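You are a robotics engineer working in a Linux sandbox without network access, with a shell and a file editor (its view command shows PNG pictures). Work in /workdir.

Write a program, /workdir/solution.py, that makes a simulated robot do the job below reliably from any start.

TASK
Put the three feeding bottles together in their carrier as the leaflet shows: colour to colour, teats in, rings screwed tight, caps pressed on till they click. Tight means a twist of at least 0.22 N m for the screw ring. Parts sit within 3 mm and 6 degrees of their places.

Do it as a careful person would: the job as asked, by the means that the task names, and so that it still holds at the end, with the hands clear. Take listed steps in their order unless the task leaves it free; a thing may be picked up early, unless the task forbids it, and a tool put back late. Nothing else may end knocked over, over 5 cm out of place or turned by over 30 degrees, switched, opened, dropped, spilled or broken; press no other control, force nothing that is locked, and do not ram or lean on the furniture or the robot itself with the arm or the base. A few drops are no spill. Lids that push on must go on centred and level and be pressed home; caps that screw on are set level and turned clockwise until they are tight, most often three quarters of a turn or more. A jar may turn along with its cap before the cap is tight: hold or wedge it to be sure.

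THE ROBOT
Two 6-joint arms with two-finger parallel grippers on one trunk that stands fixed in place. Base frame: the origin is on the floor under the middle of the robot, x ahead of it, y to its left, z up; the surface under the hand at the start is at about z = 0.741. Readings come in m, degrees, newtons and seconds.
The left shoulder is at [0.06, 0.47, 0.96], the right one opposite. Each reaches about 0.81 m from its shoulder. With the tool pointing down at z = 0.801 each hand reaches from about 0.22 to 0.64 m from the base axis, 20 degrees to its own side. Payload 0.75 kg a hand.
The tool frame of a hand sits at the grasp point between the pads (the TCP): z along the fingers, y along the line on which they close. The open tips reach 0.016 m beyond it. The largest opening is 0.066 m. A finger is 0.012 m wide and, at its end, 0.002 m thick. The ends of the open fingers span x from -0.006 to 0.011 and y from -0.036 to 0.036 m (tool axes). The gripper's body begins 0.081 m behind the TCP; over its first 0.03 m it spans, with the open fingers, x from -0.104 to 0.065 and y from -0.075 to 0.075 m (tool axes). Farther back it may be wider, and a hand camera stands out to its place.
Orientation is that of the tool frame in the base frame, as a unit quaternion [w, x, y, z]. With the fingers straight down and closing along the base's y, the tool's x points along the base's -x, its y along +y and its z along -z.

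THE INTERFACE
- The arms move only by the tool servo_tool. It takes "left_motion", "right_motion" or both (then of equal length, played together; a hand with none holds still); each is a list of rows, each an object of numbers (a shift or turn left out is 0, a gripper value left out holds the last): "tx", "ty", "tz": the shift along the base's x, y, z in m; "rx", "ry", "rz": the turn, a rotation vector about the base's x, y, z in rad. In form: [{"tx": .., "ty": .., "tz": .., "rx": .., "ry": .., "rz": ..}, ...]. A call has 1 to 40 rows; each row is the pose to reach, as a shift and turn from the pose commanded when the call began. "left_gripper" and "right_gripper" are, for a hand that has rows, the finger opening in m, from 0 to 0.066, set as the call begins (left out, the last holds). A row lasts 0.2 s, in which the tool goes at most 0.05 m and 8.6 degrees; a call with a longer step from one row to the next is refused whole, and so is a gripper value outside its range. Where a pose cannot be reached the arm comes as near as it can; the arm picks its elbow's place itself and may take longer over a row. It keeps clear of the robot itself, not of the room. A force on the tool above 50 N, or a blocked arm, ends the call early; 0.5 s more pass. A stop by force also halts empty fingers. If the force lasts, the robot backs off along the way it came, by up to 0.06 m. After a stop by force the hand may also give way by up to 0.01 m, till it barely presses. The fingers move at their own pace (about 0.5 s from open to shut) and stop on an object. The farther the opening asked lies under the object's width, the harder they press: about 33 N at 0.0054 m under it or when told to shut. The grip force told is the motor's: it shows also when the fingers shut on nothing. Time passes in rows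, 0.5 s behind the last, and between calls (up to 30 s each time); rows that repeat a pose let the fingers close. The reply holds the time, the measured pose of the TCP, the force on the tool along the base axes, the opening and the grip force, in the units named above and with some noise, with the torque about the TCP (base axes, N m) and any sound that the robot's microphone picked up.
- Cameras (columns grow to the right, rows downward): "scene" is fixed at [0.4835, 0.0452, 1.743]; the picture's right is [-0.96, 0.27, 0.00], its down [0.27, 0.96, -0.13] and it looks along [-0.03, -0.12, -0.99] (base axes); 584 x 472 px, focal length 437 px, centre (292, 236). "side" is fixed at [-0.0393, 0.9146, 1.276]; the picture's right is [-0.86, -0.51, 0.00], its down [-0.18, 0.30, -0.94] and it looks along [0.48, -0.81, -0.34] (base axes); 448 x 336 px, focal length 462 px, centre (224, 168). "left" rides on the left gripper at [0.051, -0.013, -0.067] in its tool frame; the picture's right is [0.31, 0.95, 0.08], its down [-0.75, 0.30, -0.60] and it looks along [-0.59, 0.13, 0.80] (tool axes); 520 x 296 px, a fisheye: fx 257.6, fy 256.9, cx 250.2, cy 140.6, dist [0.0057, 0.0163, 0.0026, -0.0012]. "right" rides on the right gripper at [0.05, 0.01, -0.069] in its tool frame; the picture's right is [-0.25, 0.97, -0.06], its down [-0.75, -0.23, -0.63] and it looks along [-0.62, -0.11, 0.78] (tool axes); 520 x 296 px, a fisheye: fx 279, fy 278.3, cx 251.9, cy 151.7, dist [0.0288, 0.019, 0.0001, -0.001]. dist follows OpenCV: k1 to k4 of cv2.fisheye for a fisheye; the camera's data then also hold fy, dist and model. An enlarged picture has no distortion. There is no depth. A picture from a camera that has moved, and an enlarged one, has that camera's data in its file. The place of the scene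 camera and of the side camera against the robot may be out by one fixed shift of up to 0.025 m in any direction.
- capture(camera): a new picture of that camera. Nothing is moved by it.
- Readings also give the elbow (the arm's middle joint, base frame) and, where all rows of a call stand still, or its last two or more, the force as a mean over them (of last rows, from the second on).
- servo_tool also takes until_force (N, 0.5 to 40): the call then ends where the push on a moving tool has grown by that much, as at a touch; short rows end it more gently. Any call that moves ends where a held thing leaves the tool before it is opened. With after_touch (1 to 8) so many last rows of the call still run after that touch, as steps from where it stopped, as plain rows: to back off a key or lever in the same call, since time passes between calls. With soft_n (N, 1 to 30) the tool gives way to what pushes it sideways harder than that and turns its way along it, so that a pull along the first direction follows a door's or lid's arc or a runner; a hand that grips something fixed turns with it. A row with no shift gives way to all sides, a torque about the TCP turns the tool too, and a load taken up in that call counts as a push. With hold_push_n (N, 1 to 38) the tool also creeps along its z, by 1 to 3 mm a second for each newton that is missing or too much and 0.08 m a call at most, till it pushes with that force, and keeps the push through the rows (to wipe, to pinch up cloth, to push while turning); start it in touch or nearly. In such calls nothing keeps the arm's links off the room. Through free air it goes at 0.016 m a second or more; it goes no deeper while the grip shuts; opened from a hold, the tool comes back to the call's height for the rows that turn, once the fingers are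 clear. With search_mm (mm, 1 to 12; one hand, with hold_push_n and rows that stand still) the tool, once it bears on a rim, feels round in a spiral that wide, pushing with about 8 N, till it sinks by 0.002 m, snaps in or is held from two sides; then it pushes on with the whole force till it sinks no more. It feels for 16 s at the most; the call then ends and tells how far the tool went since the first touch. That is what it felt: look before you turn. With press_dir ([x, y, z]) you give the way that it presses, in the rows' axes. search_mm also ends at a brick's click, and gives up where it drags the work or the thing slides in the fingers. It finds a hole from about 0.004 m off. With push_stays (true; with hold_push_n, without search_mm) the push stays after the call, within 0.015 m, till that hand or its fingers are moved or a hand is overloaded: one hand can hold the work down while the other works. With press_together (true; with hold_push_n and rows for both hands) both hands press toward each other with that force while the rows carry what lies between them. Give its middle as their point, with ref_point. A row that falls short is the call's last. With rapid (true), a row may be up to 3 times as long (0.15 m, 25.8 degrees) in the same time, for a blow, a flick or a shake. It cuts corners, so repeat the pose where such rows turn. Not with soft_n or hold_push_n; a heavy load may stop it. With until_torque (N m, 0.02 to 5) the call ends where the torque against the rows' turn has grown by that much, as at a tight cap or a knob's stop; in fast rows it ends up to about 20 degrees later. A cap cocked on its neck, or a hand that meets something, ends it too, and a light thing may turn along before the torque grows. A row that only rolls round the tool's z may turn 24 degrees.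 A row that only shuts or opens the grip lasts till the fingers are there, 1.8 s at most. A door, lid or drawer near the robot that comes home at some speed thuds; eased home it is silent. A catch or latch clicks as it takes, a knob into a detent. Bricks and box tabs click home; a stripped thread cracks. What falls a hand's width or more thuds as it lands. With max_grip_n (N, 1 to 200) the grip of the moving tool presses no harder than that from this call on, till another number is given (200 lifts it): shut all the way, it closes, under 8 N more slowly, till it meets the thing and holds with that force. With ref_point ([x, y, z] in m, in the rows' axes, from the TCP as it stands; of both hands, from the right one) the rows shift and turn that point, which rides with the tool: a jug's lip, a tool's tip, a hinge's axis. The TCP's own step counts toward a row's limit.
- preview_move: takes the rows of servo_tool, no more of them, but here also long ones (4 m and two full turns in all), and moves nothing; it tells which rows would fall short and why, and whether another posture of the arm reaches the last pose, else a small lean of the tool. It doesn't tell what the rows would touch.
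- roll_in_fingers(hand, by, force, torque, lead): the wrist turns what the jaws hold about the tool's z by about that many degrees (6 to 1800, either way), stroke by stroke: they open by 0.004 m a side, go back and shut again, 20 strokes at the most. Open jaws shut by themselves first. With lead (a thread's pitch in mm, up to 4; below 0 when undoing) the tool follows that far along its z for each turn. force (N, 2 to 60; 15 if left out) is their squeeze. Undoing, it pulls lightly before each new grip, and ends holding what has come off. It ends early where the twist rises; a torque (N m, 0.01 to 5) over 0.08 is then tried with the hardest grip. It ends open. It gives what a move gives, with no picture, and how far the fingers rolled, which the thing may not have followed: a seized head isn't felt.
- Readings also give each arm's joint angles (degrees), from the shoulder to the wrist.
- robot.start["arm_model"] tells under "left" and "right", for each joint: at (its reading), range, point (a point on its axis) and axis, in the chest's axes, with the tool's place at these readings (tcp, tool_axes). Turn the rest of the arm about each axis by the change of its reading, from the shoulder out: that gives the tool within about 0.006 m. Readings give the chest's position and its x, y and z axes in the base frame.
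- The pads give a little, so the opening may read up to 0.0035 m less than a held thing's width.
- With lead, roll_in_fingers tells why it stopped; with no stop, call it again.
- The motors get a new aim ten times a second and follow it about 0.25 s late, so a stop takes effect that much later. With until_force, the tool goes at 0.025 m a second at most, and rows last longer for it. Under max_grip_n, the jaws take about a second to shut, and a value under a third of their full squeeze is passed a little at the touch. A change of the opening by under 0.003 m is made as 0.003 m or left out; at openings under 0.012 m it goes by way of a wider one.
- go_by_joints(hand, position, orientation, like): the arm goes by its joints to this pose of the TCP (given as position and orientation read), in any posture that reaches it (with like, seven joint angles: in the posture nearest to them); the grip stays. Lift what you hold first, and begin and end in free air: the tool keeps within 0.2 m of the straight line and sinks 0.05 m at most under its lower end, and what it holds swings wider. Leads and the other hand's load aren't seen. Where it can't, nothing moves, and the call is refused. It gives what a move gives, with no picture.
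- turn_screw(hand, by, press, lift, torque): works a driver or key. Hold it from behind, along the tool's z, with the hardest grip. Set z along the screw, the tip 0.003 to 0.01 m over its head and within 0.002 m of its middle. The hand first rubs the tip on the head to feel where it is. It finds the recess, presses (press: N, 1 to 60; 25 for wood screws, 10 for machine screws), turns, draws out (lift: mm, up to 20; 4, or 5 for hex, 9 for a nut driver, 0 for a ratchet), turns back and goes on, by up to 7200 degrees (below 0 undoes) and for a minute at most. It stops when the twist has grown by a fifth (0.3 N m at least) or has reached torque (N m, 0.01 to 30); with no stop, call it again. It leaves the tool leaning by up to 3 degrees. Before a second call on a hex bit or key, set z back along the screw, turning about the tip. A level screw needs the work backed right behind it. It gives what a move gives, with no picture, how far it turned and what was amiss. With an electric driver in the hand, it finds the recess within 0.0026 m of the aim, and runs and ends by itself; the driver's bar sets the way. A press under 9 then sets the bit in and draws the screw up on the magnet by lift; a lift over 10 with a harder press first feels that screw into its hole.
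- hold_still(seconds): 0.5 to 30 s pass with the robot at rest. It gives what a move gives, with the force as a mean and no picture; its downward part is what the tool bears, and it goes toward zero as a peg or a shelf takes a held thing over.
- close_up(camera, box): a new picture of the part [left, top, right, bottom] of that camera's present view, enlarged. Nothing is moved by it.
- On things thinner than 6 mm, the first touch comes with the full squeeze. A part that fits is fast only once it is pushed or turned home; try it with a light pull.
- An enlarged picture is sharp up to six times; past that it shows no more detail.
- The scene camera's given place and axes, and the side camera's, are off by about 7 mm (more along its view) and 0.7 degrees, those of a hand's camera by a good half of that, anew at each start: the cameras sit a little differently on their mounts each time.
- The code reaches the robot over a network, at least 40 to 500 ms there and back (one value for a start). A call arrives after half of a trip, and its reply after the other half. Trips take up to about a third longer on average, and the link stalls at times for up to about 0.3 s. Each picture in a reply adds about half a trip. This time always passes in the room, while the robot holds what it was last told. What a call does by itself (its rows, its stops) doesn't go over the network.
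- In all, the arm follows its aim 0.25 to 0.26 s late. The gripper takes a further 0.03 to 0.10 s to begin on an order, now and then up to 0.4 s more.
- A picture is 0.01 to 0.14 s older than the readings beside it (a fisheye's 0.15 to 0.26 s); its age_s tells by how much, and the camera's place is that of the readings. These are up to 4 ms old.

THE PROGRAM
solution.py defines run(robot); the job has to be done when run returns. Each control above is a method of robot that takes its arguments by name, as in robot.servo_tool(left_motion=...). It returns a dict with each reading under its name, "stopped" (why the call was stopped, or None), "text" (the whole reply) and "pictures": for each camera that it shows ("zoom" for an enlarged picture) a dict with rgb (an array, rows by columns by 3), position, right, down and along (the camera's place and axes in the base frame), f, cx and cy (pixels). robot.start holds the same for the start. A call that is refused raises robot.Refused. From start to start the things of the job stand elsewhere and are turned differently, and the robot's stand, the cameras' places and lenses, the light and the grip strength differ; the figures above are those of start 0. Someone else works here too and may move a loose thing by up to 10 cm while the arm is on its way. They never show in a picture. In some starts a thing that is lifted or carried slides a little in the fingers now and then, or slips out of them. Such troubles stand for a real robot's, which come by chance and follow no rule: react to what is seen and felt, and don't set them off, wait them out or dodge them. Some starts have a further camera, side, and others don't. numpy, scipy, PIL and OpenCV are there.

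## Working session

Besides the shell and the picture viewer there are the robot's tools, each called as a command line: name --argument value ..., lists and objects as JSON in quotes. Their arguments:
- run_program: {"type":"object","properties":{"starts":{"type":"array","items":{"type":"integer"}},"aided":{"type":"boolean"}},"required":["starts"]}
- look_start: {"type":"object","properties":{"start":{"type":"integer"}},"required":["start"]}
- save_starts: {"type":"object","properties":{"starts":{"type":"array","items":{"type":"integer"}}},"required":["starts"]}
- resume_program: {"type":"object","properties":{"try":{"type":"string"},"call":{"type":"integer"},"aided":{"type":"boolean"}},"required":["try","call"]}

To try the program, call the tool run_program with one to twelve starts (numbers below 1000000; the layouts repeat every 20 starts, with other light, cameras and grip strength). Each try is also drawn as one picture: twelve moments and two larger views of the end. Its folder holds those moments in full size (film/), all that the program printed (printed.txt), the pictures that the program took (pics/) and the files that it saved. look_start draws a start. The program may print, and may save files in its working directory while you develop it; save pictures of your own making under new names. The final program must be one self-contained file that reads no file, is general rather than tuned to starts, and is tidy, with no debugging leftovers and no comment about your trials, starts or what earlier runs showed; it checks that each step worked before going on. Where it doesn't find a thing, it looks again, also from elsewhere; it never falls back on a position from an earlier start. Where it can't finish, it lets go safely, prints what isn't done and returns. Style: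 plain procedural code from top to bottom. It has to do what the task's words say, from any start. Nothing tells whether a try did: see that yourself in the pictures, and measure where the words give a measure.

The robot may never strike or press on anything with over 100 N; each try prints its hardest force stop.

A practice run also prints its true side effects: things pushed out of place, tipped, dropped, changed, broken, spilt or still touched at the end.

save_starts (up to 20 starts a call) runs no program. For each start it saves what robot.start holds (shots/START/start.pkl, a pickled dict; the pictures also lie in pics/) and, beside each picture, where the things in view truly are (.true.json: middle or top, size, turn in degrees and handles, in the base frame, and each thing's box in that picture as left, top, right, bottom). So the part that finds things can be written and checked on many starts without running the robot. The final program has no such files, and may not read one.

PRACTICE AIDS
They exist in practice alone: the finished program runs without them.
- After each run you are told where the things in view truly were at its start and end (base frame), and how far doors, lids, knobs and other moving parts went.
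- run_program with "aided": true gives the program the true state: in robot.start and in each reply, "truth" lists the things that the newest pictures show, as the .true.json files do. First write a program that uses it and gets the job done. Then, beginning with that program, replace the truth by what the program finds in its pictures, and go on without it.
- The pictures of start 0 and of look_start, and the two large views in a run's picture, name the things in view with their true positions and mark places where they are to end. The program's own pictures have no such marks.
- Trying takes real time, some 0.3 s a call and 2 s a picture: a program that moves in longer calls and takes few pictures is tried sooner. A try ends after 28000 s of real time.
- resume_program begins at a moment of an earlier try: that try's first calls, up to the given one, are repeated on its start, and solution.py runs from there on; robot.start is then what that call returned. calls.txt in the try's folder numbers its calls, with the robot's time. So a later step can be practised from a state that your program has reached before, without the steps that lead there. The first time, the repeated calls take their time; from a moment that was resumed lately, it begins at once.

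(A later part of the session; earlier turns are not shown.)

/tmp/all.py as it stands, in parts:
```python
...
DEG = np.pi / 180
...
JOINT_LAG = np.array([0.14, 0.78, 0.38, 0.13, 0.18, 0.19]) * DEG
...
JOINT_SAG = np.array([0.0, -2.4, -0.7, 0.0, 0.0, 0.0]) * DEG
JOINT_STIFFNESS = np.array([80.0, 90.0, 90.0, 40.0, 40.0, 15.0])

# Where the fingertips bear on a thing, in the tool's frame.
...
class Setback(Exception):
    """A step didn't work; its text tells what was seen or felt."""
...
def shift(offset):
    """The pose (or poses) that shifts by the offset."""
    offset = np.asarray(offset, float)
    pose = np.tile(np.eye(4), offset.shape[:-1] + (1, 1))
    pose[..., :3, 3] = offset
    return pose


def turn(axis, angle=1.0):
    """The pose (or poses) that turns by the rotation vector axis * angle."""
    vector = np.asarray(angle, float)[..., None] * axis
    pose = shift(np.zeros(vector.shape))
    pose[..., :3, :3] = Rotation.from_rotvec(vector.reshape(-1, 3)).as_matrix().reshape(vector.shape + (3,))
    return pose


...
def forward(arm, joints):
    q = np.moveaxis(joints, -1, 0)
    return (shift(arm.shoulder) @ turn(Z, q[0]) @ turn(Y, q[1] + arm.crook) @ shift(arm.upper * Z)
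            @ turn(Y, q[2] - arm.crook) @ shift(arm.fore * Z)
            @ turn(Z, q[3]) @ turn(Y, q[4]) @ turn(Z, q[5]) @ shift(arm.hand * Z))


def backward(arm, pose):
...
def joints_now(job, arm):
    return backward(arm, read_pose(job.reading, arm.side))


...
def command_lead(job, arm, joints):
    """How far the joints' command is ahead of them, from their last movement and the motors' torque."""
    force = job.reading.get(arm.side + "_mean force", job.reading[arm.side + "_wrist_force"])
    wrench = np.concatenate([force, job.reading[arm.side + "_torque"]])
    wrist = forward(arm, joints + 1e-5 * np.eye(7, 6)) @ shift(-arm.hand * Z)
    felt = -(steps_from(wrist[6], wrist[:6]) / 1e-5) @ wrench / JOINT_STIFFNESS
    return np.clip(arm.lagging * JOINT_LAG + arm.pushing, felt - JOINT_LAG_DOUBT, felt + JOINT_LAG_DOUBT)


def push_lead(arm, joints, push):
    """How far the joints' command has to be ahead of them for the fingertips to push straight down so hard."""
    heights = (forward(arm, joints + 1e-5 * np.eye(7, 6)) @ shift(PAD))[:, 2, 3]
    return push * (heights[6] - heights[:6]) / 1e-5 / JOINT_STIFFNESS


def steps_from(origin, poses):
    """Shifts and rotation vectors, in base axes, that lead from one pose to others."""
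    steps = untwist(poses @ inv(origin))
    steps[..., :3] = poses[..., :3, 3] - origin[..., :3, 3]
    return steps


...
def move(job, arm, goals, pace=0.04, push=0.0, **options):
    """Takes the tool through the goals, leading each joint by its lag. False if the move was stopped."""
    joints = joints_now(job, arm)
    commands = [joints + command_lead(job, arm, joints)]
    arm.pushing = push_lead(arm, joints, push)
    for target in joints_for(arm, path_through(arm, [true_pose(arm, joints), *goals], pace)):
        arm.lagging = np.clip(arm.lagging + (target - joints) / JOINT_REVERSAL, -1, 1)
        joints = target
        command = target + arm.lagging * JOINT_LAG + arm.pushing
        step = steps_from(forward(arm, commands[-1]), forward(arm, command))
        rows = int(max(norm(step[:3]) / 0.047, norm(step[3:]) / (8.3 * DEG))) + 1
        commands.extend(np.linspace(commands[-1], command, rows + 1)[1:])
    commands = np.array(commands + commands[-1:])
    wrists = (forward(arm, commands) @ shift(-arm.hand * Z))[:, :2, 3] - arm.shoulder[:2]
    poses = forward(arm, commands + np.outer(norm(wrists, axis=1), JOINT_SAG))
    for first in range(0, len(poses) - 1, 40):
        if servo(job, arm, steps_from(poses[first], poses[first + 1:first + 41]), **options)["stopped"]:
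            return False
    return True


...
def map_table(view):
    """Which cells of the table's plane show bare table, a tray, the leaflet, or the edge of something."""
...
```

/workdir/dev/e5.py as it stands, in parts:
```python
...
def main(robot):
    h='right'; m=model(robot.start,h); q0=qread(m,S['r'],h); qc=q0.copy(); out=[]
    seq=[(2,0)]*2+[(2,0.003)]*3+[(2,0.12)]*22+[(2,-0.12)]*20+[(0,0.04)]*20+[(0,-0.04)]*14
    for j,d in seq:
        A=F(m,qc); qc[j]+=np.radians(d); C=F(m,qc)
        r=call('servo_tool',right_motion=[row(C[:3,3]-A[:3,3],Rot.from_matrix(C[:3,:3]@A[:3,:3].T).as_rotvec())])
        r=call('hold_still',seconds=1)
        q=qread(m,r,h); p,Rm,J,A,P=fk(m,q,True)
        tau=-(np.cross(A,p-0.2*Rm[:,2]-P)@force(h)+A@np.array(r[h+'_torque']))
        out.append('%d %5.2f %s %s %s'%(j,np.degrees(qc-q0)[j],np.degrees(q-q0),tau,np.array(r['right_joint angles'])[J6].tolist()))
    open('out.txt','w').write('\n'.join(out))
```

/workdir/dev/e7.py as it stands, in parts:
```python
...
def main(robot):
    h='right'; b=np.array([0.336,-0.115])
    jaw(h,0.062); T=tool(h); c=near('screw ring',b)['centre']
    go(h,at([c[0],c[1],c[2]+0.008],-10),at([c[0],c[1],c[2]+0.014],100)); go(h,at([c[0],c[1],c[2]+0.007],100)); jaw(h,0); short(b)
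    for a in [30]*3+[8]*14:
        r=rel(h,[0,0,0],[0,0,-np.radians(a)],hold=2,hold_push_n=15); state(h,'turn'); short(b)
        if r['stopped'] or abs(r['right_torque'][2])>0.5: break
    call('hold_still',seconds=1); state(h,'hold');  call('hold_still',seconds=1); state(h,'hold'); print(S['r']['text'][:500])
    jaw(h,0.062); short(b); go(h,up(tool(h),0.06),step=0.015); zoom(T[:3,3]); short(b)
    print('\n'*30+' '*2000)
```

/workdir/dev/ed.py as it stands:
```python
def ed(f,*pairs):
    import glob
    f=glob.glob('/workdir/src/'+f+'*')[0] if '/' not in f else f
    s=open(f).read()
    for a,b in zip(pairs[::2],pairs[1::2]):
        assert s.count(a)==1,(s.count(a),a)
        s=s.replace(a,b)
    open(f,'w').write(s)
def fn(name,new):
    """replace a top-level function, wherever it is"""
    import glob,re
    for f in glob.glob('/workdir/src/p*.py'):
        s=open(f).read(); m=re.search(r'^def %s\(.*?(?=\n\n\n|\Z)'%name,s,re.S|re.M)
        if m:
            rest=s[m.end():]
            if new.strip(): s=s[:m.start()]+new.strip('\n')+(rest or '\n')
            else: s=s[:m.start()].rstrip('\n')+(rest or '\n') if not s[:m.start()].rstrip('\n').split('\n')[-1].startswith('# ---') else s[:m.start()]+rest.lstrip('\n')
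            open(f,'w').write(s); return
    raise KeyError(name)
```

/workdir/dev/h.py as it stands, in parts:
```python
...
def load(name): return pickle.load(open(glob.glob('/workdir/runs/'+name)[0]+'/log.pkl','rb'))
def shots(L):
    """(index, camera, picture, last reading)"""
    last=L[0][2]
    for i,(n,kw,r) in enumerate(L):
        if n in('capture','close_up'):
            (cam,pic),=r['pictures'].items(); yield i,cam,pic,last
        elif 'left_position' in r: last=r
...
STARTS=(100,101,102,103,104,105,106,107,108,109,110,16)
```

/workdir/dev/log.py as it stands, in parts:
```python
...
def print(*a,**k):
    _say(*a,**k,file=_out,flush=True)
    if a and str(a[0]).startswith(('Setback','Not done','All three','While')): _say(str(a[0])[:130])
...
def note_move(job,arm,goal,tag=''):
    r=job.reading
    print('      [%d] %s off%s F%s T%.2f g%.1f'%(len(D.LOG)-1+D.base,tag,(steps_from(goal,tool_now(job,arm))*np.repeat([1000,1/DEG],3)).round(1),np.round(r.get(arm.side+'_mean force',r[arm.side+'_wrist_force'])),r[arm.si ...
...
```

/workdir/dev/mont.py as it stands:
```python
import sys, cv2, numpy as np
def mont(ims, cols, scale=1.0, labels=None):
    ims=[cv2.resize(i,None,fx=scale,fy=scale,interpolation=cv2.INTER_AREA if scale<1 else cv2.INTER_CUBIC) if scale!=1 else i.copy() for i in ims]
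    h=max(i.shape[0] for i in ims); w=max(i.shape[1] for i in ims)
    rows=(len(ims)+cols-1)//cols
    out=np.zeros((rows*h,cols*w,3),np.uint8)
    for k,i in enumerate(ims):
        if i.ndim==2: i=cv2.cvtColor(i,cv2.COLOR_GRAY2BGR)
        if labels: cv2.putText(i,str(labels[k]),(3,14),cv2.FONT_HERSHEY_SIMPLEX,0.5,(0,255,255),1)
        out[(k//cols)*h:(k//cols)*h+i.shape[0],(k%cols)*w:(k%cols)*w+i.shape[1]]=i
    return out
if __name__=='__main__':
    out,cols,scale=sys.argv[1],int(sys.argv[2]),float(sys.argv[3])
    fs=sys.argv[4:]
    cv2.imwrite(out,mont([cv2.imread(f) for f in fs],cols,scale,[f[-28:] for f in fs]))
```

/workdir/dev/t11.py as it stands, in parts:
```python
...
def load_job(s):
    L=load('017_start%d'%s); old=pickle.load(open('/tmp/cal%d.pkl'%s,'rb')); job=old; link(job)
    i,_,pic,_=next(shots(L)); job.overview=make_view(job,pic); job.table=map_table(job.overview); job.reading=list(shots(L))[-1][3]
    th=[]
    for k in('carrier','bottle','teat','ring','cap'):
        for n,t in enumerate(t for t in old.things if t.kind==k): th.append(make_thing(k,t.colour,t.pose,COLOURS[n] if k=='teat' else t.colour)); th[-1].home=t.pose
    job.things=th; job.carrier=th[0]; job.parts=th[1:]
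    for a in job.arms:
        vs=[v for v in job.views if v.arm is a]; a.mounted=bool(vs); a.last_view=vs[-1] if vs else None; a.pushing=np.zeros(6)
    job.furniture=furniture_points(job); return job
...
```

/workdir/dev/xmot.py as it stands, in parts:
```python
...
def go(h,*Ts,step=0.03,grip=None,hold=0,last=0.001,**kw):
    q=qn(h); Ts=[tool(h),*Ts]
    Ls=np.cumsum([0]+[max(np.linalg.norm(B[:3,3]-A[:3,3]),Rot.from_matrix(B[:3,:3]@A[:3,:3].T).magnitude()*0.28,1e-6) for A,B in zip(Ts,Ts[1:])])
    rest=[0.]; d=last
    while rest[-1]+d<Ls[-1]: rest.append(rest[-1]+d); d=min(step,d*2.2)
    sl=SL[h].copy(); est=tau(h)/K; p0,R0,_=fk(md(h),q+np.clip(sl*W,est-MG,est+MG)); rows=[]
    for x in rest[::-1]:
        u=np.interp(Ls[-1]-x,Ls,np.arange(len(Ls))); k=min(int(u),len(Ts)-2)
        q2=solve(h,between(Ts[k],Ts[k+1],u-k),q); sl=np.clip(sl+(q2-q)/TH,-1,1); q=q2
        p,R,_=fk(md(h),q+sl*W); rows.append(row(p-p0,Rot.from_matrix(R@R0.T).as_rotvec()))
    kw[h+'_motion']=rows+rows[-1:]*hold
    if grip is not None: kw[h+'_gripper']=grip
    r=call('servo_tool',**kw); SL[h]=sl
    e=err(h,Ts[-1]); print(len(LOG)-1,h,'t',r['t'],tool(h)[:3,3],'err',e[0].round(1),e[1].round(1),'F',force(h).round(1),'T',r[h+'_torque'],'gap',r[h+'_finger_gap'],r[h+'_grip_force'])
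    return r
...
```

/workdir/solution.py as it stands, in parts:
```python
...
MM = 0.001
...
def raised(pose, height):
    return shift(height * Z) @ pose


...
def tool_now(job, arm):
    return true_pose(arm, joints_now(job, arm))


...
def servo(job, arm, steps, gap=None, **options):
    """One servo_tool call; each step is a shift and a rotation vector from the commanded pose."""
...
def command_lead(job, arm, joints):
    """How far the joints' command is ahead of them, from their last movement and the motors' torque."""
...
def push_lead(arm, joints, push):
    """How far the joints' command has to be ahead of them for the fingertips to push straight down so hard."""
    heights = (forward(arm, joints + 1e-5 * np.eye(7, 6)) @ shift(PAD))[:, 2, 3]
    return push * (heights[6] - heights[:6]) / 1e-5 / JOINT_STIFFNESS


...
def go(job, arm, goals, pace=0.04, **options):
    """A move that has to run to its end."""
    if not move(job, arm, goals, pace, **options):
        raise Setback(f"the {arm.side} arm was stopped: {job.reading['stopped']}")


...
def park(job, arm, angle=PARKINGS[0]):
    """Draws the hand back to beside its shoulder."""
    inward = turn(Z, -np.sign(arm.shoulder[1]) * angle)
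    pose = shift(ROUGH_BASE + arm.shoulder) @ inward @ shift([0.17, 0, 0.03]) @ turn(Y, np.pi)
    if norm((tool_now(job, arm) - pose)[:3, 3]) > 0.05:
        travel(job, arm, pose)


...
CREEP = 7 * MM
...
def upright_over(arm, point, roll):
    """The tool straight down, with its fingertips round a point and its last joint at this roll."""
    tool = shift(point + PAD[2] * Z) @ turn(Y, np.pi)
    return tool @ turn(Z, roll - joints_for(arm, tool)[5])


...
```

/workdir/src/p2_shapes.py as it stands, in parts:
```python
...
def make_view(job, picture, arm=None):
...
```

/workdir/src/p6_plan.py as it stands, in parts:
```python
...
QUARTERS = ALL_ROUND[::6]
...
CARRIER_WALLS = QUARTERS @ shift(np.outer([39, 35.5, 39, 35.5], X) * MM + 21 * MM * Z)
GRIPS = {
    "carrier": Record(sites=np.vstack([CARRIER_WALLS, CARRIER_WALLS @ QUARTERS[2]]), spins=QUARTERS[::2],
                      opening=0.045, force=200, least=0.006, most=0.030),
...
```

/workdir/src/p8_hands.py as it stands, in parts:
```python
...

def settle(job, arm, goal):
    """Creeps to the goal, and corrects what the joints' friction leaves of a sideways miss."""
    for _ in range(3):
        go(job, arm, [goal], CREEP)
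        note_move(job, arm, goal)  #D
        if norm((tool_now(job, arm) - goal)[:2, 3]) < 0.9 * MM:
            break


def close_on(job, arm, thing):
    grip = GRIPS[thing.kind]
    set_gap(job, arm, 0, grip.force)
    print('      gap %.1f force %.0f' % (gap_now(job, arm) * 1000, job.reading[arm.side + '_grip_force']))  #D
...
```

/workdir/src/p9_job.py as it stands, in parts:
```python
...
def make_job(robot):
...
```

View /workdir/v/a.png

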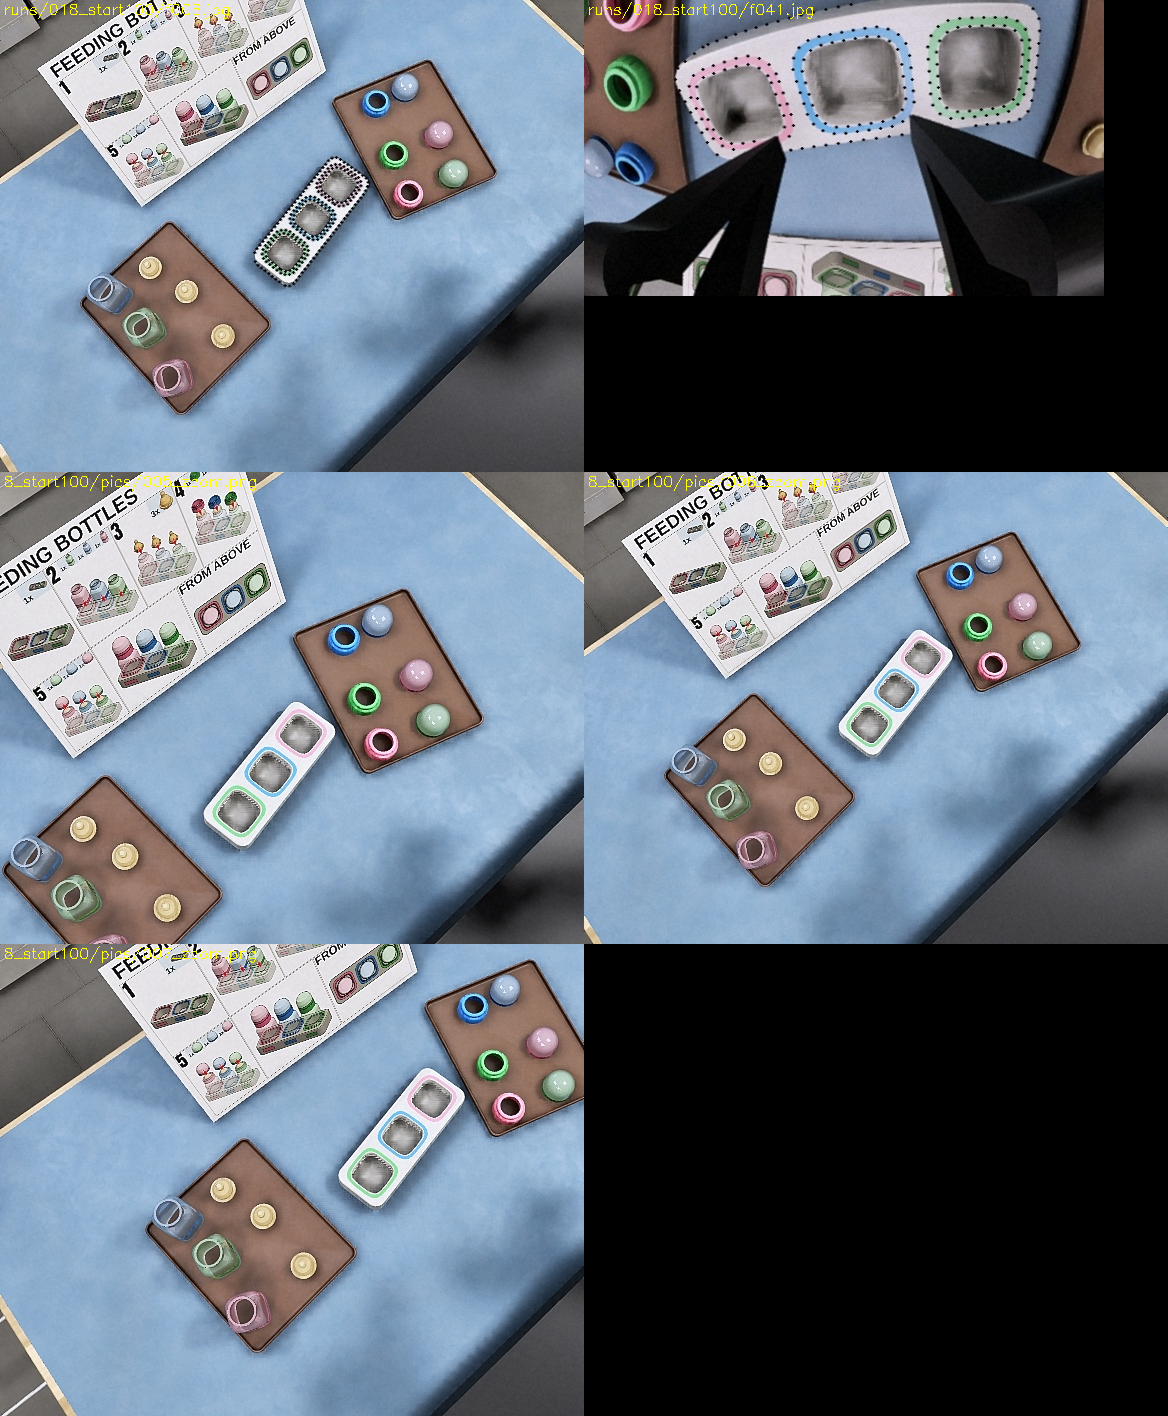

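```bash
cd /workdir; python3 - <<'E'
import sys; sys.path.insert(0,'dev')
from h import *
L=load('018_start100'); job=make_job(Record(start=L[0][2])); a=job.arms[1]
for i in range(40,48):
    n,k,r=L[i]
    if n!='servo_tool': continue
    job.reading=r; q=joints_now(job,a)
    force = r.get("right_mean force", r["right_wrist_force"]); wr=np.r_[force,r['right_torque']]
    W=forward(a,q+1e-5*np.eye(7,6)); 
    f=[-(steps_from(w[6],w[:6])/1e-5)@wr for w in(W@shift(-a.hand*Z),W)]
    print(i,len(k['right_motion']),np.array(list(k['right_motion'][-1].values()))*np.repeat([1000,57.3],3),np.array(r['right_position'])*1000,wr,'\n     q',q/DEG,'tau',*f)
print(L[43][2]['text'][:1500])
print([k for n,k,r in L if n=='close_up'])
E
cat dev/xmot.py | head -60
```

```text
40 18 [  61.24  165.31 -116.38   29.03   -9.34  -69.84] [ 476.6 -104.1  860. ] [-6.5  -6.1   0.9  -0.02 -0.03  0.02] 
     q [42.89 40.73 66.97 -4.87 64.42 37.21] tau [ 0.    1.35 -0.55  0.04  0.01  0.02] [ 0.14 -0.38 -2.28  0.02 -1.73  0.02]
42 9 [-18.89  -5.95 -67.54   0.28   0.12  -0.18] [ 456.2 -108.2  795.5] [-4.   -3.1   1.   -0.03  0.11 -0.04] 
     q [43.98 42.7  76.7  -5.29 52.71 39.42] tau [-0.24  0.57 -0.58 -0.07 -0.1  -0.04] [-0.18 -0.39 -1.54 -0.18 -1.06 -0.04]
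43 6 [  0.28  -0.17 -21.34   0.02   0.26  -0.07] [ 458.8 -105.5  793.3] [-13.5  -12.3   26.4   -0.87   0.41  -0.25] 
     q [44.04 43.05 76.61 -5.55 51.49 40.26] tau [-0.03 13.09  3.27  0.17 -0.93 -0.13] [ 0.23 10.32  0.5   0.3  -3.73 -0.13]
44 7 [21.43 19.84 55.92  4.93 -4.8   0.55] [475.3 -88.8 820.6] [-2.4  -2.2  -0.7  -0.06 -0.04  0.01] 
     q [43.79 41.89 73.66 -4.49 50.5  38.59] tau [-0.05 -0.2  -0.62  0.07 -0.01  0.03] [-0.01 -0.86 -1.29  0.03 -0.68  0.03]
45 11 [-22.33 -20.31 -53.89  -5.32   4.64  -0.44] [ 467.  -100.8  793.9] [ 5.7   4.9  15.8  -0.44  0.16 -0.02] 
     q [43.86 43.58 75.71 -5.88 49.95 39.73] tau [ 0.23  7.44  4.81  0.17 -0.43  0.05] [0.13 9.5  6.88 0.51 1.61 0.05]
46 1 [0. 0. 0. 0. 0. 0.] [ 473.6 -114.6  787.4] [ 3.84  0.3  12.93 -0.15  0.09  0.03] 
     q [42.43 44.07 76.06 -6.23 50.16 39.69] tau [ 1.18  6.37  3.64  0.06 -0.17  0.05] [1.21 7.4  4.68 0.63 0.82 0.05]
47 18 [-299.7  -203.23  235.86   -1.86    5.45   45.45] [ 160.1 -308.8 1015.6] [ 1.2   1.9   1.1   0.05  0.   -0.02] 
     q [ 55.42 -34.79 129.68   2.67  81.4    2.85] tau [ 0.   -0.34  0.43 -0.03  0.04 -0.02] [ 0.02  0.12  0.89 -0.06  0.5  -0.02]
t: 126.4
left_position: [0.1677, 0.3323, 0.9907]
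left_orientation: [0.015, 0.482, 0.876, 0.013]
left_wrist_force: [2.2, -3.7, 1.0]
left_torque: [-0.13, -0.03, 0.0]
left_finger_gap: 0.066
left_grip_force: 0.1
left_joint angles: [54.4, -35.3, 0.0, 134.7, -2.2, 79.7, -2.9]
left_elbow: [-0.012, 0.5709, 1.239]
right_position: [0.4588, -0.1055, 0.7933]
right_orientation: [0.084, -0.06, 0.994, 0.022]
right_wrist_force: [-13.5, -12.3, 26.4]
right_torque: [-0.87, 0.41, -0.25]
right_finger_gap: 0.0458
right_grip_force: 3.1
right_joint angles: [44.0, 43.0, 0.0, 76.7, -5.5, 51.4, 40.2]
right_elbow: [0.238, -0.2979, 1.139]
right joints allow a turn about the tool's z of: [130.0, -210.0]
chest position: [-0.0004, -0.0002, 0.9599]
chest axes: [[1.0, 0.0, 0.0006], [0.0, 1.0, 0.0001], [-0.0006, -0.0001, 1.0]]
[{'camera': 'scene', 'box': [119, 0, 584, 375]}, {'camera': 'scene', 'box': [47, 38, 584, 472]}, {'camera': 'scene', 'box': [0, 80, 484, 472]}]
def frame(R=np.eye(3),p=(0,0,0)):
    T=np.eye(4); T[:3,:3]=R; T[:3,3]=p; return T
inv=np.linalg.inv
CAL={'right':(np.radians([0.08,0.16,-0.03,-0.18,1.27,-2.61]),np.array([4.61,0.48,1.36])/1000),'left':(np.radians([-0.59,-0.81,0.72,2.70,0.94,2.38]),np.array([6.91,2.02,-1.38])/1000)}
DB=np.radians([0.11,0.75,0.47,0.04,0.15,0.15])
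SL={'left':np.zeros(6),'right':np.zeros(6)}; MD={}
def md(h):
    if h not in MD: MD[h]=model(pickle.load(open('/workdir/shots/0/start.pkl','rb')),h)
    return MD[h]
def qn(h): return qread(md(h),S['r'],h)
def tool(h):
    p,R,_=fk(md(h),qn(h)+CAL[h][0]); return frame(R,p+CAL[h][1])
def solve(h,T,q): return ik(md(h),T[:3,3]-CAL[h][1],T[:3,:3],q+CAL[h][0])-CAL[h][0]
def between(A,B,u):
    w=Rot.from_matrix(B[:3,:3]@A[:3,:3].T).as_rotvec(); return frame(Rot.from_rotvec(w*u).as_matrix()@A[:3,:3],A[:3,3]*(1-u)+B[:3,3]*u)
def err(h,T):
    A=tool(h); return (A[:3,3]-T[:3,3])*1000,np.degrees(Rot.from_matrix(A[:3,:3]@T[:3,:3].T).as_rotvec())
W=np.radians([0.12,0.8,0.43,0.07,0.17,0.15]); K=np.array([80,90,90,40,40,15.]); MG=np.radians([0.4,0.35,0.25,0.2,0.2,0.5]); TH=np.radians([0.03,0.12,0.1,0.1,0.1,0.1])
def tau(h):
    p,Rm,J,A,P=fk(md(h),qn(h),True); return -(np.cross(A,p-0.2*Rm[:,2]-P)@force(h)+A@np.array(S['r'][h+'_torque']))
def go(h,*Ts,step=0.03,grip=None,hold=0,last=0.001,**kw):
    q=qn(h); Ts=[tool(h),*Ts]
    Ls=np.cumsum([0]+[max(np.linalg.norm(B[:3,3]-A[:3,3]),Rot.from_matrix(B[:3,:3]@A[:3,:3].T).magnitude()*0.28,1e-6) for A,B in zip(Ts,Ts[1:])])
    rest=[0.]; d=last
    while rest[-1]+d<Ls[-1]: rest.append(rest[-1]+d); d=min(step,d*2.2)
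    sl=SL[h].copy(); est=tau(h)/K; p0,R0,_=fk(md(h),q+np.clip(sl*W,est-MG,est+MG)); rows=[]
    for x in rest[::-1]:
        u=np.interp(Ls[-1]-x,Ls,np.arange(len(Ls))); k=min(int(u),len(Ts)-2)
        q2=solve(h,between(Ts[k],Ts[k+1],u-k),q); sl=np.clip(sl+(q2-q)/TH,-1,1); q=q2
        p,R,_=fk(md(h),q+sl*W); rows.append(row(p-p0,Rot.from_matrix(R@R0.T).as_rotvec()))
    kw[h+'_motion']=rows+rows[-1:]*hold
    if grip is not None: kw[h+'_gripper']=grip
    r=call('servo_tool',**kw); SL[h]=sl
    e=err(h,Ts[-1]); print(len(LOG)-1,h,'t',r['t'],tool(h)[:3,3],'err',e[0].round(1),e[1].round(1),'F',force(h).round(1),'T',r[h+'_torque'],'gap',r[h+'_finger_gap'],r[h+'_grip_force'])
    return r
def state(h,tag):
    r=S['r']; T=tool(h); print(len(LOG)-1,tag,'t',r['t'],T[:3,3],np.degrees(Rot.from_matrix(T[:3,:3]@DOWN.T).as_rotvec()).round(1),'F',force(h).round(1),'T',r[h+'_torque'],'gap',r[h+'_finger_gap'],r[h+'_grip_force'])
def at(p,yaw=0,tilt=0,roll=0): return frame(pose(yaw,tilt,roll),p)
def up(T,z,x=0,y=0): return frame(p=[x,y,z])@T
def jaw(h,g,**kw):
    r=rel(h,[0,0,0],grip=g,**kw); state(h,'jaw'); return r
def zoom(p,cam='side',w=38):
    v=pickle.load(open('/workdir/shots/0/start.pkl','rb'))['pictures'][cam]; d=np.array(p)-v['position']; z=d@v['along']
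    u=v['cx']+v['f']*(d@v['right'])/z; t=v['cy']+v['f']*(d@v['down'])/z
    r=call('close_up',camera=cam,box=[int(u-w),int(t-w*.75),int(u+w),int(t+w*.75)]); cv2.imwrite('z%03d.png'%(len(LOG)-1),r['pictures']['zoom']['rgb'][...,::-1])
def snap(h):
    r=call('capture',camera=h); cv2.imwrite('z%03d.png'%(len(LOG)-1),r['pictures'][h]['rgb'][...,::-1])
s=0.229/0.24
def gp(p,yaw,tilt,g=(0.002,0,0.009)): return at(p,yaw,tilt)@frame(p=-np.array(g))
def down(h,T,zs=(0.04,0.02,0.008,0),**kw):
    for z in zs: go(h,up(T,z),step=0.007,**kw)
def tru(name,p):
    x=tell(name,p); return np.array(x['centre']),x['yaw']
```

```bash
cd /workdir; cat > dev/a11.py <<'E'
from h import *
L=load(sys.argv[1]); job=make_job(Record(start=load('018_start100')[0][2])); side=sys.argv[2]; a=job.arms[side=='right']; i0=int(sys.argv[3])
job.reading=L[i0][2]; q=joints_now(job,a); a.lagging=np.zeros(6)
def tau(r,q):
    wr=np.r_[r.get(side+"_mean force", r[side+"_wrist_force"]),r[side+'_torque']]; W=forward(a,q+1e-5*np.eye(7,6))
    return [-(steps_from(w[6],w[:6])/1e-5)@wr for w in(W@shift(-a.hand*Z),W)],wr
C=forward(a,q+tau(job.reading,q)[0][0]/JOINT_STIFFNESS)
for i in range(i0+1,int(sys.argv[4])):
    n,k,r=L[i]
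    if n not in('servo_tool','hold_still'): continue
    if n=='servo_tool':
        s=np.array(list(k[side+'_motion'][-1].values())); p=C[:3,3]+s[:3]; C=turn(s[3:])@C; C[:3,3]=p
    job.reading=r; q=joints_now(job,a); t,wr=tau(r,q)
    print(i,'lead',((backward(a,C)-q)/DEG)[:5],'mm',((C-forward(a,q))[:3,3]*1000).round(1),'tau',t[0][:5],t[1][[1,2,4]],wr[:3].round(1))
E
python3 dev/a11.py 018_start100 right 38 48
```

```text
40 lead [-0.44 -0.49  0.43  1.58 -1.41] mm [1.9 2.9 2.8] tau [ 0.    1.35 -0.55  0.04  0.01] [-0.38 -2.28 -1.73] [-6.5 -6.1  0.9]
42 lead [-0.69 -0.22  0.58  1.66 -1.85] mm [ 3.4  1.  -0.2] tau [-0.24  0.57 -0.58 -0.07 -0.1 ] [-0.39 -1.54 -1.06] [-4.  -3.1  1. ]
43 lead [-0.86  1.79  0.73  2.06 -2.88] mm [  1.1  -1.8 -19.3] tau [-0.03 13.09  3.27  0.17 -0.93] [10.32  0.5  -3.73] [-13.5 -12.3  26.4]
44 lead [-0.79 -1.03  0.36  1.65 -1.52] mm [6.  1.3 9.3] tau [-0.05 -0.2  -0.62  0.07 -0.01] [-0.86 -1.29 -0.68] [-2.4 -2.2 -0.7]
45 lead [-0.5   0.95  1.78  1.89 -1.01] mm [ -8.   -7.  -17.9] tau [ 0.23  7.44  4.81  0.17 -0.43] [9.5  6.88 1.61] [ 5.7  4.9 15.8]
46 lead [ 0.93  0.47  1.43  2.24 -1.22] mm [-14.6   6.8 -11.4] tau [ 1.18  6.37  3.64  0.06 -0.17] [7.4  4.68 0.82] [ 3.8  0.3 12.9]
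47 lead [-1.54 -0.48  1.05  1.29 -0.56] mm [-0.8 -2.3 -3.8] tau [ 0.   -0.34  0.43 -0.03  0.04] [0.12 0.89 0.5 ] [1.2 1.9 1.1]
```

```bash
cd /workdir; cat > dev/e9.py <<'E'
def run(robot):
    job=make_job(robot); a=job.arms[1]
    park(job,job.arms[0]); P=upright_over(a,np.array([0.30,-0.05,0.0]),0)
    go(job,a,[raised(P,.2),raised(P,.03)],gap=0.0); go(job,a,[raised(P,.012)],CREEP)
    q=joints_now(job,a); qc=q+command_lead(job,a,q)
    def step(dq,tag,rows=1):
        nonlocal qc
        servo(job,a,[steps_from(forward(a,qc),forward(a,qc+dq))]*rows); qc=qc+dq; r=job.reading; q=joints_now(job,a)
        wr=np.r_[r.get("right_mean force", r["right_wrist_force"]),r['right_torque']]; W=forward(a,q+1e-5*np.eye(7,6))
        t=[-(steps_from(w[6],w[:6])/1e-5)@wr for w in(W@shift(-a.hand*Z),W)]
        print(tag,'at',((tool_now(job,a)-P)[:3,3]*1000),'lead',((qc-q)/DEG*10)[[0,1,2,4]].round(),((forward(a,qc)-forward(a,q))[:3,3]*1000).round(),'tau',t[0][[0,1,2,4]],t[1][[1,2,4]],wr[:3].round(1))
    for d in [-3]*11+[0,0]+[3]*8:
        step(backward(a,raised(forward(a,qc),d*MM))-qc,'z%+d'%d,1 if d else 10)
    for d in [-3]*2: step(backward(a,raised(forward(a,qc),d*MM))-qc,'z%+d'%d)
    for f in [2]*7+[0]+[-2]*7: step(push_lead(a,q,f),'p%+d'%f,1 if f else 10)
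    go(job,a,[raised(P,.1)])
E
(cat src/p*.py; echo "OPT={}"; cat dev/e9.py dev/log.py) > solution.py
```

```text
(no output)
```

run_program --starts '[100]' --aided true

```text
start 100: the program ran to its end; ended at 63 s after 43 calls; force stops 1, the hardest at 55 N; side effects: none; picture: runs/019_start100/film.png
truly, at the start (base frame, m): bottle carrier middle [0.491, -0.104, 0.758], turned 100.0 degrees; feeding bottle middle [0.442, 0.231, 0.791], turned -113.0 degrees; bottle teat middle [0.444, 0.133, 0.765], turned -44.0 degrees; feeding bottle middle [0.611, 0.226, 0.791], turned 16.0 degrees; bottle teat middle [0.539, 0.132, 0.765], turned -121.0 degrees; feeding bottle middle [0.531, 0.218, 0.791], turned -9.0 degrees; bottle teat middle [0.61, 0.152, 0.765], turned 26.0 degrees; screw ring middle [0.416, -0.263, 0.755], turned 132.0 degrees; teat cap middle [0.459, -0.381, 0.763], turned 7.0 degrees; screw ring middle [0.577, -0.342, 0.755], turned -103.0 degrees; teat cap middle [0.565, -0.402, 0.763], turned 146.0 degrees; screw ring middle [0.485, -0.295, 0.755], turned 117.0 degrees; teat cap middle [0.391, -0.347, 0.763], turned 66.0 degrees; ring drying tray middle [0.488, -0.348, 0.747], turned -107.0 degrees; bottle drying tray middle [0.524, 0.169, 0.747], turned -87.0 degrees; leaflet middle [0.794, -0.117, 0.874], turned -92.0 degrees
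truly, at the end (base frame, m): bottle carrier middle [0.491, -0.104, 0.758], turned 100.0 degrees; feeding bottle middle [0.442, 0.231, 0.791], turned -113.0 degrees; bottle teat middle [0.444, 0.133, 0.765], turned -44.0 degrees; feeding bottle middle [0.611, 0.226, 0.791], turned 16.0 degrees; bottle teat middle [0.539, 0.132, 0.765], turned -121.0 degrees; feeding bottle middle [0.531, 0.218, 0.791], turned -9.0 degrees; bottle teat middle [0.61, 0.152, 0.765], turned 26.0 degrees; screw ring middle [0.416, -0.263, 0.755], turned 132.0 degrees; teat cap middle [0.459, -0.381, 0.763], turned 7.0 degrees; screw ring middle [0.577, -0.342, 0.755], turned -103.0 degrees; teat cap middle [0.565, -0.402, 0.763], turned 146.0 degrees; screw ring middle [0.485, -0.295, 0.755], turned 117.0 degrees; teat cap middle [0.391, -0.347, 0.763], turned 66.0 degrees; bottle drying tray middle [0.524, 0.169, 0.747], turned -87.0 degrees; ring drying tray middle [0.488, -0.348, 0.747], turned -107.0 degrees
cpu 1 s, calls 44
```

```bash
cd /workdir; cat runs/019_start100/out.txt
```

```text
z-3 at [ 1.9 -0.7  9. ] lead [-2.  6.  5. -3.] [-1. -4. -7.] tau [ 0.4  1.   0.8 -0.1] [1.4 1.3 0.3] [1.8 1.5 2.3]
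z-3 at [ 1.7 -0.5  5.9] lead [-2.  6.  5. -3.] [-1. -5. -7.] tau [ 0.2  1.3  0.8 -0.2] [1.6 1.  0.1] [0.9 0.9 3.1]
z-3 at [ 2.  -0.5  3.4] lead [-1.  7.  3. -2.] [-1. -5. -8.] tau [ 0.4  2.8  1.4 -0.2] [ 2.9  1.5 -0.1] [0.9 0.  6.1]
z-3 at [ 2.  -0.5  3.4] lead [-1. 11.  3. -5.] [ -1.  -5. -11.] tau [-0.2  4.9  2.  -0.3] [ 4.6  1.7 -0.6] [-1.1 -1.2 10.6]
z-3 at [ 2.1 -0.4  3.4] lead [-1. 15.  3. -9.] [ -1.  -5. -14.] tau [ 0.1  7.2  2.3 -0.2] [ 5.9  1.  -1.5] [-3.  -5.6 15.4]
z-3 at [ 2.1 -0.4  3.3] lead [ -1.  18.   3. -12.] [ -1.  -5. -17.] tau [-0.4  9.3  3.  -0.3] [ 7.8  1.5 -1.8] [-4.6 -6.3 19.8]
z-3 at [ 2.2 -0.4  3.3] lead [ -1.  22.   3. -15.] [ -1.  -5. -20.] tau [-0.2 12.5  3.4 -0.4] [ 9.7  0.5 -3.2] [ -7.4 -12.   26.6]
z-3 at [ 2.2 -0.3  3.2] lead [ -1.  25.   2. -19.] [ -1.  -5. -22.] tau [ 0.4 14.4  3.9 -0.4] [11.1  0.6 -3.7] [ -7.5 -14.7  30.7]
z-3 at [ 2.2 -0.3  3.2] lead [ -2.  30.   1. -21.] [ -1.  -5. -25.] tau [ 0.  16.1  4.4 -0.5] [12.5  0.8 -4.1] [ -9.  -15.6  34.3]
z-3 at [ 2.4 -0.3  3.1] lead [ -1.  33.   1. -24.] [ -1.  -5. -28.] tau [-0.5 20.9  6.3 -0.5] [16.8  2.3 -4.5] [-10.9 -16.9  44.2]
      [14] stopped: stopped in row 1 (right hand): the force on the tool passed its limit at 55 N (the readings are from after the stop); the commanded pose is now the me; heard: None
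z-3 at [ 3.4 -1.6  3.5] lead [  0.  38.  -1. -27.] [ -2.  -3. -32.] tau [ 0.1 -0.2 -0.5  0.1] [-0.7 -1.1 -0.5] [-1.2 -2.3 -0.5]
z+0 at [ 2.9 -1.4  3.5] lead [  0.  38.  -1. -28.] [ -2.  -4. -32.] tau [ 0.   0.2 -0.  -0. ] [ 0.1 -0.1 -0.1] [-0.3 -0.5  0.4]
z+0 at [ 2.9 -1.4  3.5] lead [  0.  38.  -1. -28.] [ -2.  -4. -32.] tau [-0.   0.1 -0.1 -0. ] [ 0.  -0.2 -0.2] [-0.3 -0.5  0.4]
z+3 at [ 2.9 -1.7  3.7] lead [  0.  34.   0. -27.] [ -2.  -3. -29.] tau [-0.1 -0.7 -0.5  0.1] [-0.9 -0.8 -0.1] [-0.9 -1.  -1.7]
z+3 at [ 2.3 -2.6  3.5] lead [ -0.  29.   2. -28.] [ -1.  -2. -26.] tau [-0.1 -1.1 -0.1  0.2] [-0.7  0.3  0.5] [ 0.8  1.7 -2.6]
z+3 at [ 1.3 -4.4  3.5] lead [ -0.  27.   1. -28.] [ -0.  -1. -23.] tau [-0.1 -1.  -0.1  0.1] [-0.6  0.3  0.5] [ 0.8  1.8 -2.2]
z+3 at [ 1.  -4.8  4.1] lead [ -0.  23.   2. -29.] [  0.  -0. -20.] tau [-0.1 -2.1 -0.5  0.2] [-1.6 -0.1  0.6] [ 1.   2.  -4.6]
z+3 at [ 0.8 -4.8  6.4] lead [ -0.  21.   4. -29.] [  0.  -0. -20.] tau [ 0.  -1.9 -0.4  0.1] [-1.4  0.   0.6] [ 1.2  1.9 -4.1]
z+3 at [ 1.  -4.9 10.5] lead [ -0.  23.   3. -29.] [  0.  -0. -21.] tau [ 0.2 -1.8 -0.3  0.1] [-1.2  0.2  0.7] [ 1.9  2.1 -4. ]
z+3 at [ 0.9 -4.7 13.4] lead [ -0.  23.   4. -30.] [  0.  -0. -21.] tau [ 0.3 -1.8 -0.2  0.1] [-1.1  0.5  0.8] [ 2.2  2.6 -4. ]
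z+3 at [ 0.8 -5.3 15.2] lead [  0.  21.   3. -29.] [  0.   0. -19.] tau [ 0.  -1.1 -0.1  0.1] [-0.7  0.3  0.6] [ 1.   1.7 -2.5]
z-3 at [ 0.8 -5.3 15.2] lead [  0.  25.   3. -32.] [  0.   0. -22.] tau [-0.4 -2.  -0.3 -0.1] [-1.2  0.5  0.7] [ 1.4  4.  -3.8]
z-3 at [ 1.3 -4.6 15.3] lead [  0.  29.   3. -33.] [ -0.  -0. -26.] tau [ 0.2 -0.4 -0.5 -0.1] [-0.6 -0.8 -0.4] [-0.3 -1.4 -0.5]
p+2 at [ 1.7 -3.1 15.1] lead [  0.  35.   5. -28.] [ -3.  -6. -32.] tau [-0.2 -0.4  0.5 -0.1] [0.4 1.2 0.7] [ 1.7  3.5 -0.4]
p+2 at [ 1.1 -4.9 13.7] lead [  0.  41.   6. -29.] [ -4.  -8. -36.] tau [0.5 1.  0.6 0.1] [1.  0.6 0.1] [ 0.8 -0.4  1.9]
p+2 at [-1.1 -8.3  8.1] lead [ -0.  43.   2. -24.] [ -4.  -8. -37.] tau [0.1 1.3 0.8 0.1] [1.4 1.  0.3] [0.7 0.7 2.4]
p+2 at [ -2.9 -11.9   3.3] lead [  0.  46.   1. -24.] [ -5.  -9. -38.] tau [0.6 3.2 1.6 0. ] [3.2 1.6 0. ] [ 1.4 -0.4  6.5]
p+2 at [ -2.9 -11.9   3.3] lead [  0.  52.   4. -24.] [ -7. -13. -44.] tau [ 0.2  6.7  4.  -0.1] [7.5 4.8 0.7] [ 2.6  3.8 14.1]
p+2 at [ -3.  -11.9   3.3] lead [ -0.  58.   6. -24.] [-10. -17. -50.] tau [ 0.1  7.5  4.6 -0.1] [8.4 5.5 0.8] [ 2.9  4.5 15.8]
p+2 at [ -3.  -11.9   3.2] lead [ -0.  65.   8. -21.] [-12. -21. -56.] tau [ 0.1 10.9  6.8 -0.1] [12.4  8.3  1.4] [ 4.2  7.  22.9]
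p+0 at [ -3.  -11.9   3.2] lead [ -0.  65.   8. -21.] [-12. -21. -56.] tau [ 0.3 10.9  6.9 -0.1] [12.4  8.4  1.4] [ 4.8  7.1 22.8]
p-2 at [ -3.  -12.    3.2] lead [ -1.  59.   5. -22.] [-10. -17. -50.] tau [0.3 9.4 5.1 0.2] [9.7 5.5 0.5] [ 1.9  1.8 19.2]
p-2 at [ -3.  -12.    3.3] lead [ -0.  53.   1. -21.] [ -7. -13. -44.] tau [-0.   5.5  3.6 -0.1] [6.4 4.4 0.8] [ 2.4  4.1 11.6]
p-2 at [ -3.7 -13.1   3.3] lead [ -1.  46.   1. -28.] [ -4.  -8. -38.] tau [0.2 2.  0.5 0.1] [ 1.4 -0.1 -0.5] [-1.1 -2.7  3.9]
p-2 at [ -4.2 -13.6   3.4] lead [ -1.  40.  -3. -29.] [ -1.  -3. -32.] tau [ 0.2  0.7 -0.6  0.1] [-0.3 -1.6 -1. ] [-2.3 -4.8  1.3]
p-2 at [ -4.  -12.8   3.4] lead [ -1.  34.  -6. -27.] [  1.   0. -26.] tau [ 0.2 -1.1 -1.2  0. ] [-1.8 -1.9 -0.7] [-1.3 -3.4 -2.3]
p-2 at [-1.6 -8.5  7.3] lead [ -1.  28.  -0. -30.] [  1.  -0. -24.] tau [ 0.3 -1.1 -1.   0.1] [-1.6 -1.6 -0.4] [-0.8 -2.9 -2.5]
p-2 at [ 0.2 -5.5  9.6] lead [ -1.  22.   3. -32.] [  1.   0. -20.] tau [ 0.5 -2.  -1.   0.2] [-2.1 -1.1  0.1] [ 0.7 -1.  -4.4]
```

```bash
cd /workdir; python3 - <<'E'
import sys; sys.path.insert(0,'dev')
from ed import *
ed('p1','''JOINT_STIFFNESS = np.array([80.0, 90.0, 90.0, 40.0, 40.0, 15.0])
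''','''FREE_STIFFNESS = np.array([80.0, 90.0, 90.0, 40.0, 40.0, 15.0])
LOADED_STIFFNESS = np.array([300.0, 330.0, 550.0, 100.0, 100.0, 15.0])
''','''@ wrench / JOINT_STIFFNESS
''','''@ wrench / FREE_STIFFNESS
    free = np.clip(felt, -1.5 * JOINT_LAG, 1.5 * JOINT_LAG)
    felt = free + (felt - free) * FREE_STIFFNESS / LOADED_STIFFNESS
''','/ 1e-5 / JOINT_STIFFNESS','/ 1e-5 / LOADED_STIFFNESS',
'''["stopped"]:
            return False''','''["stopped"]:
            arm.lagging = arm.pushing = np.zeros(6)
            return False''')
ed('p6','np.vstack([CARRIER_WALLS, CARRIER_WALLS @ QUARTERS[2]])','np.vstack(CARRIER_WALLS @ QUARTERS[1::2, None])')
fn('settle','''
def settle(job, arm, goal):
    """Creeps to the goal, and corrects what the joints' friction leaves of a sideways miss."""
    for _ in range(3):
        go(job, arm, [goal], CREEP)
        note_move(job, arm, goal)  #D
        miss = (tool_now(job, arm) - goal)[:3, 3]
        if miss[2] > 7 * MM:
            raise Setback(f"the {arm.side} hand stopped {miss[2] / MM:.0f} mm short on its way down")
        if norm(miss[:2]) < 0.9 * MM:
            break
''')
from h import *
ims=[]
for s in STARTS:
    L=load('017_start%d'%s); job=make_job(Record(start=L[0][2])); i,_,pic,_=next(shots(L)); T=map_table(make_view(job,pic))
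    im=np.zeros(T.bare.shape+(3,),np.uint8); im[T.bare]=(200,120,60); im[T.trays]=(40,80,140); im[T.leaflet]=200; im[T.busy,1]=255
    ims.append(im[::-1,::-1].copy())
cv2.imwrite('v/a.png',mont(ims,3))
E
```

```text
(no output)
```

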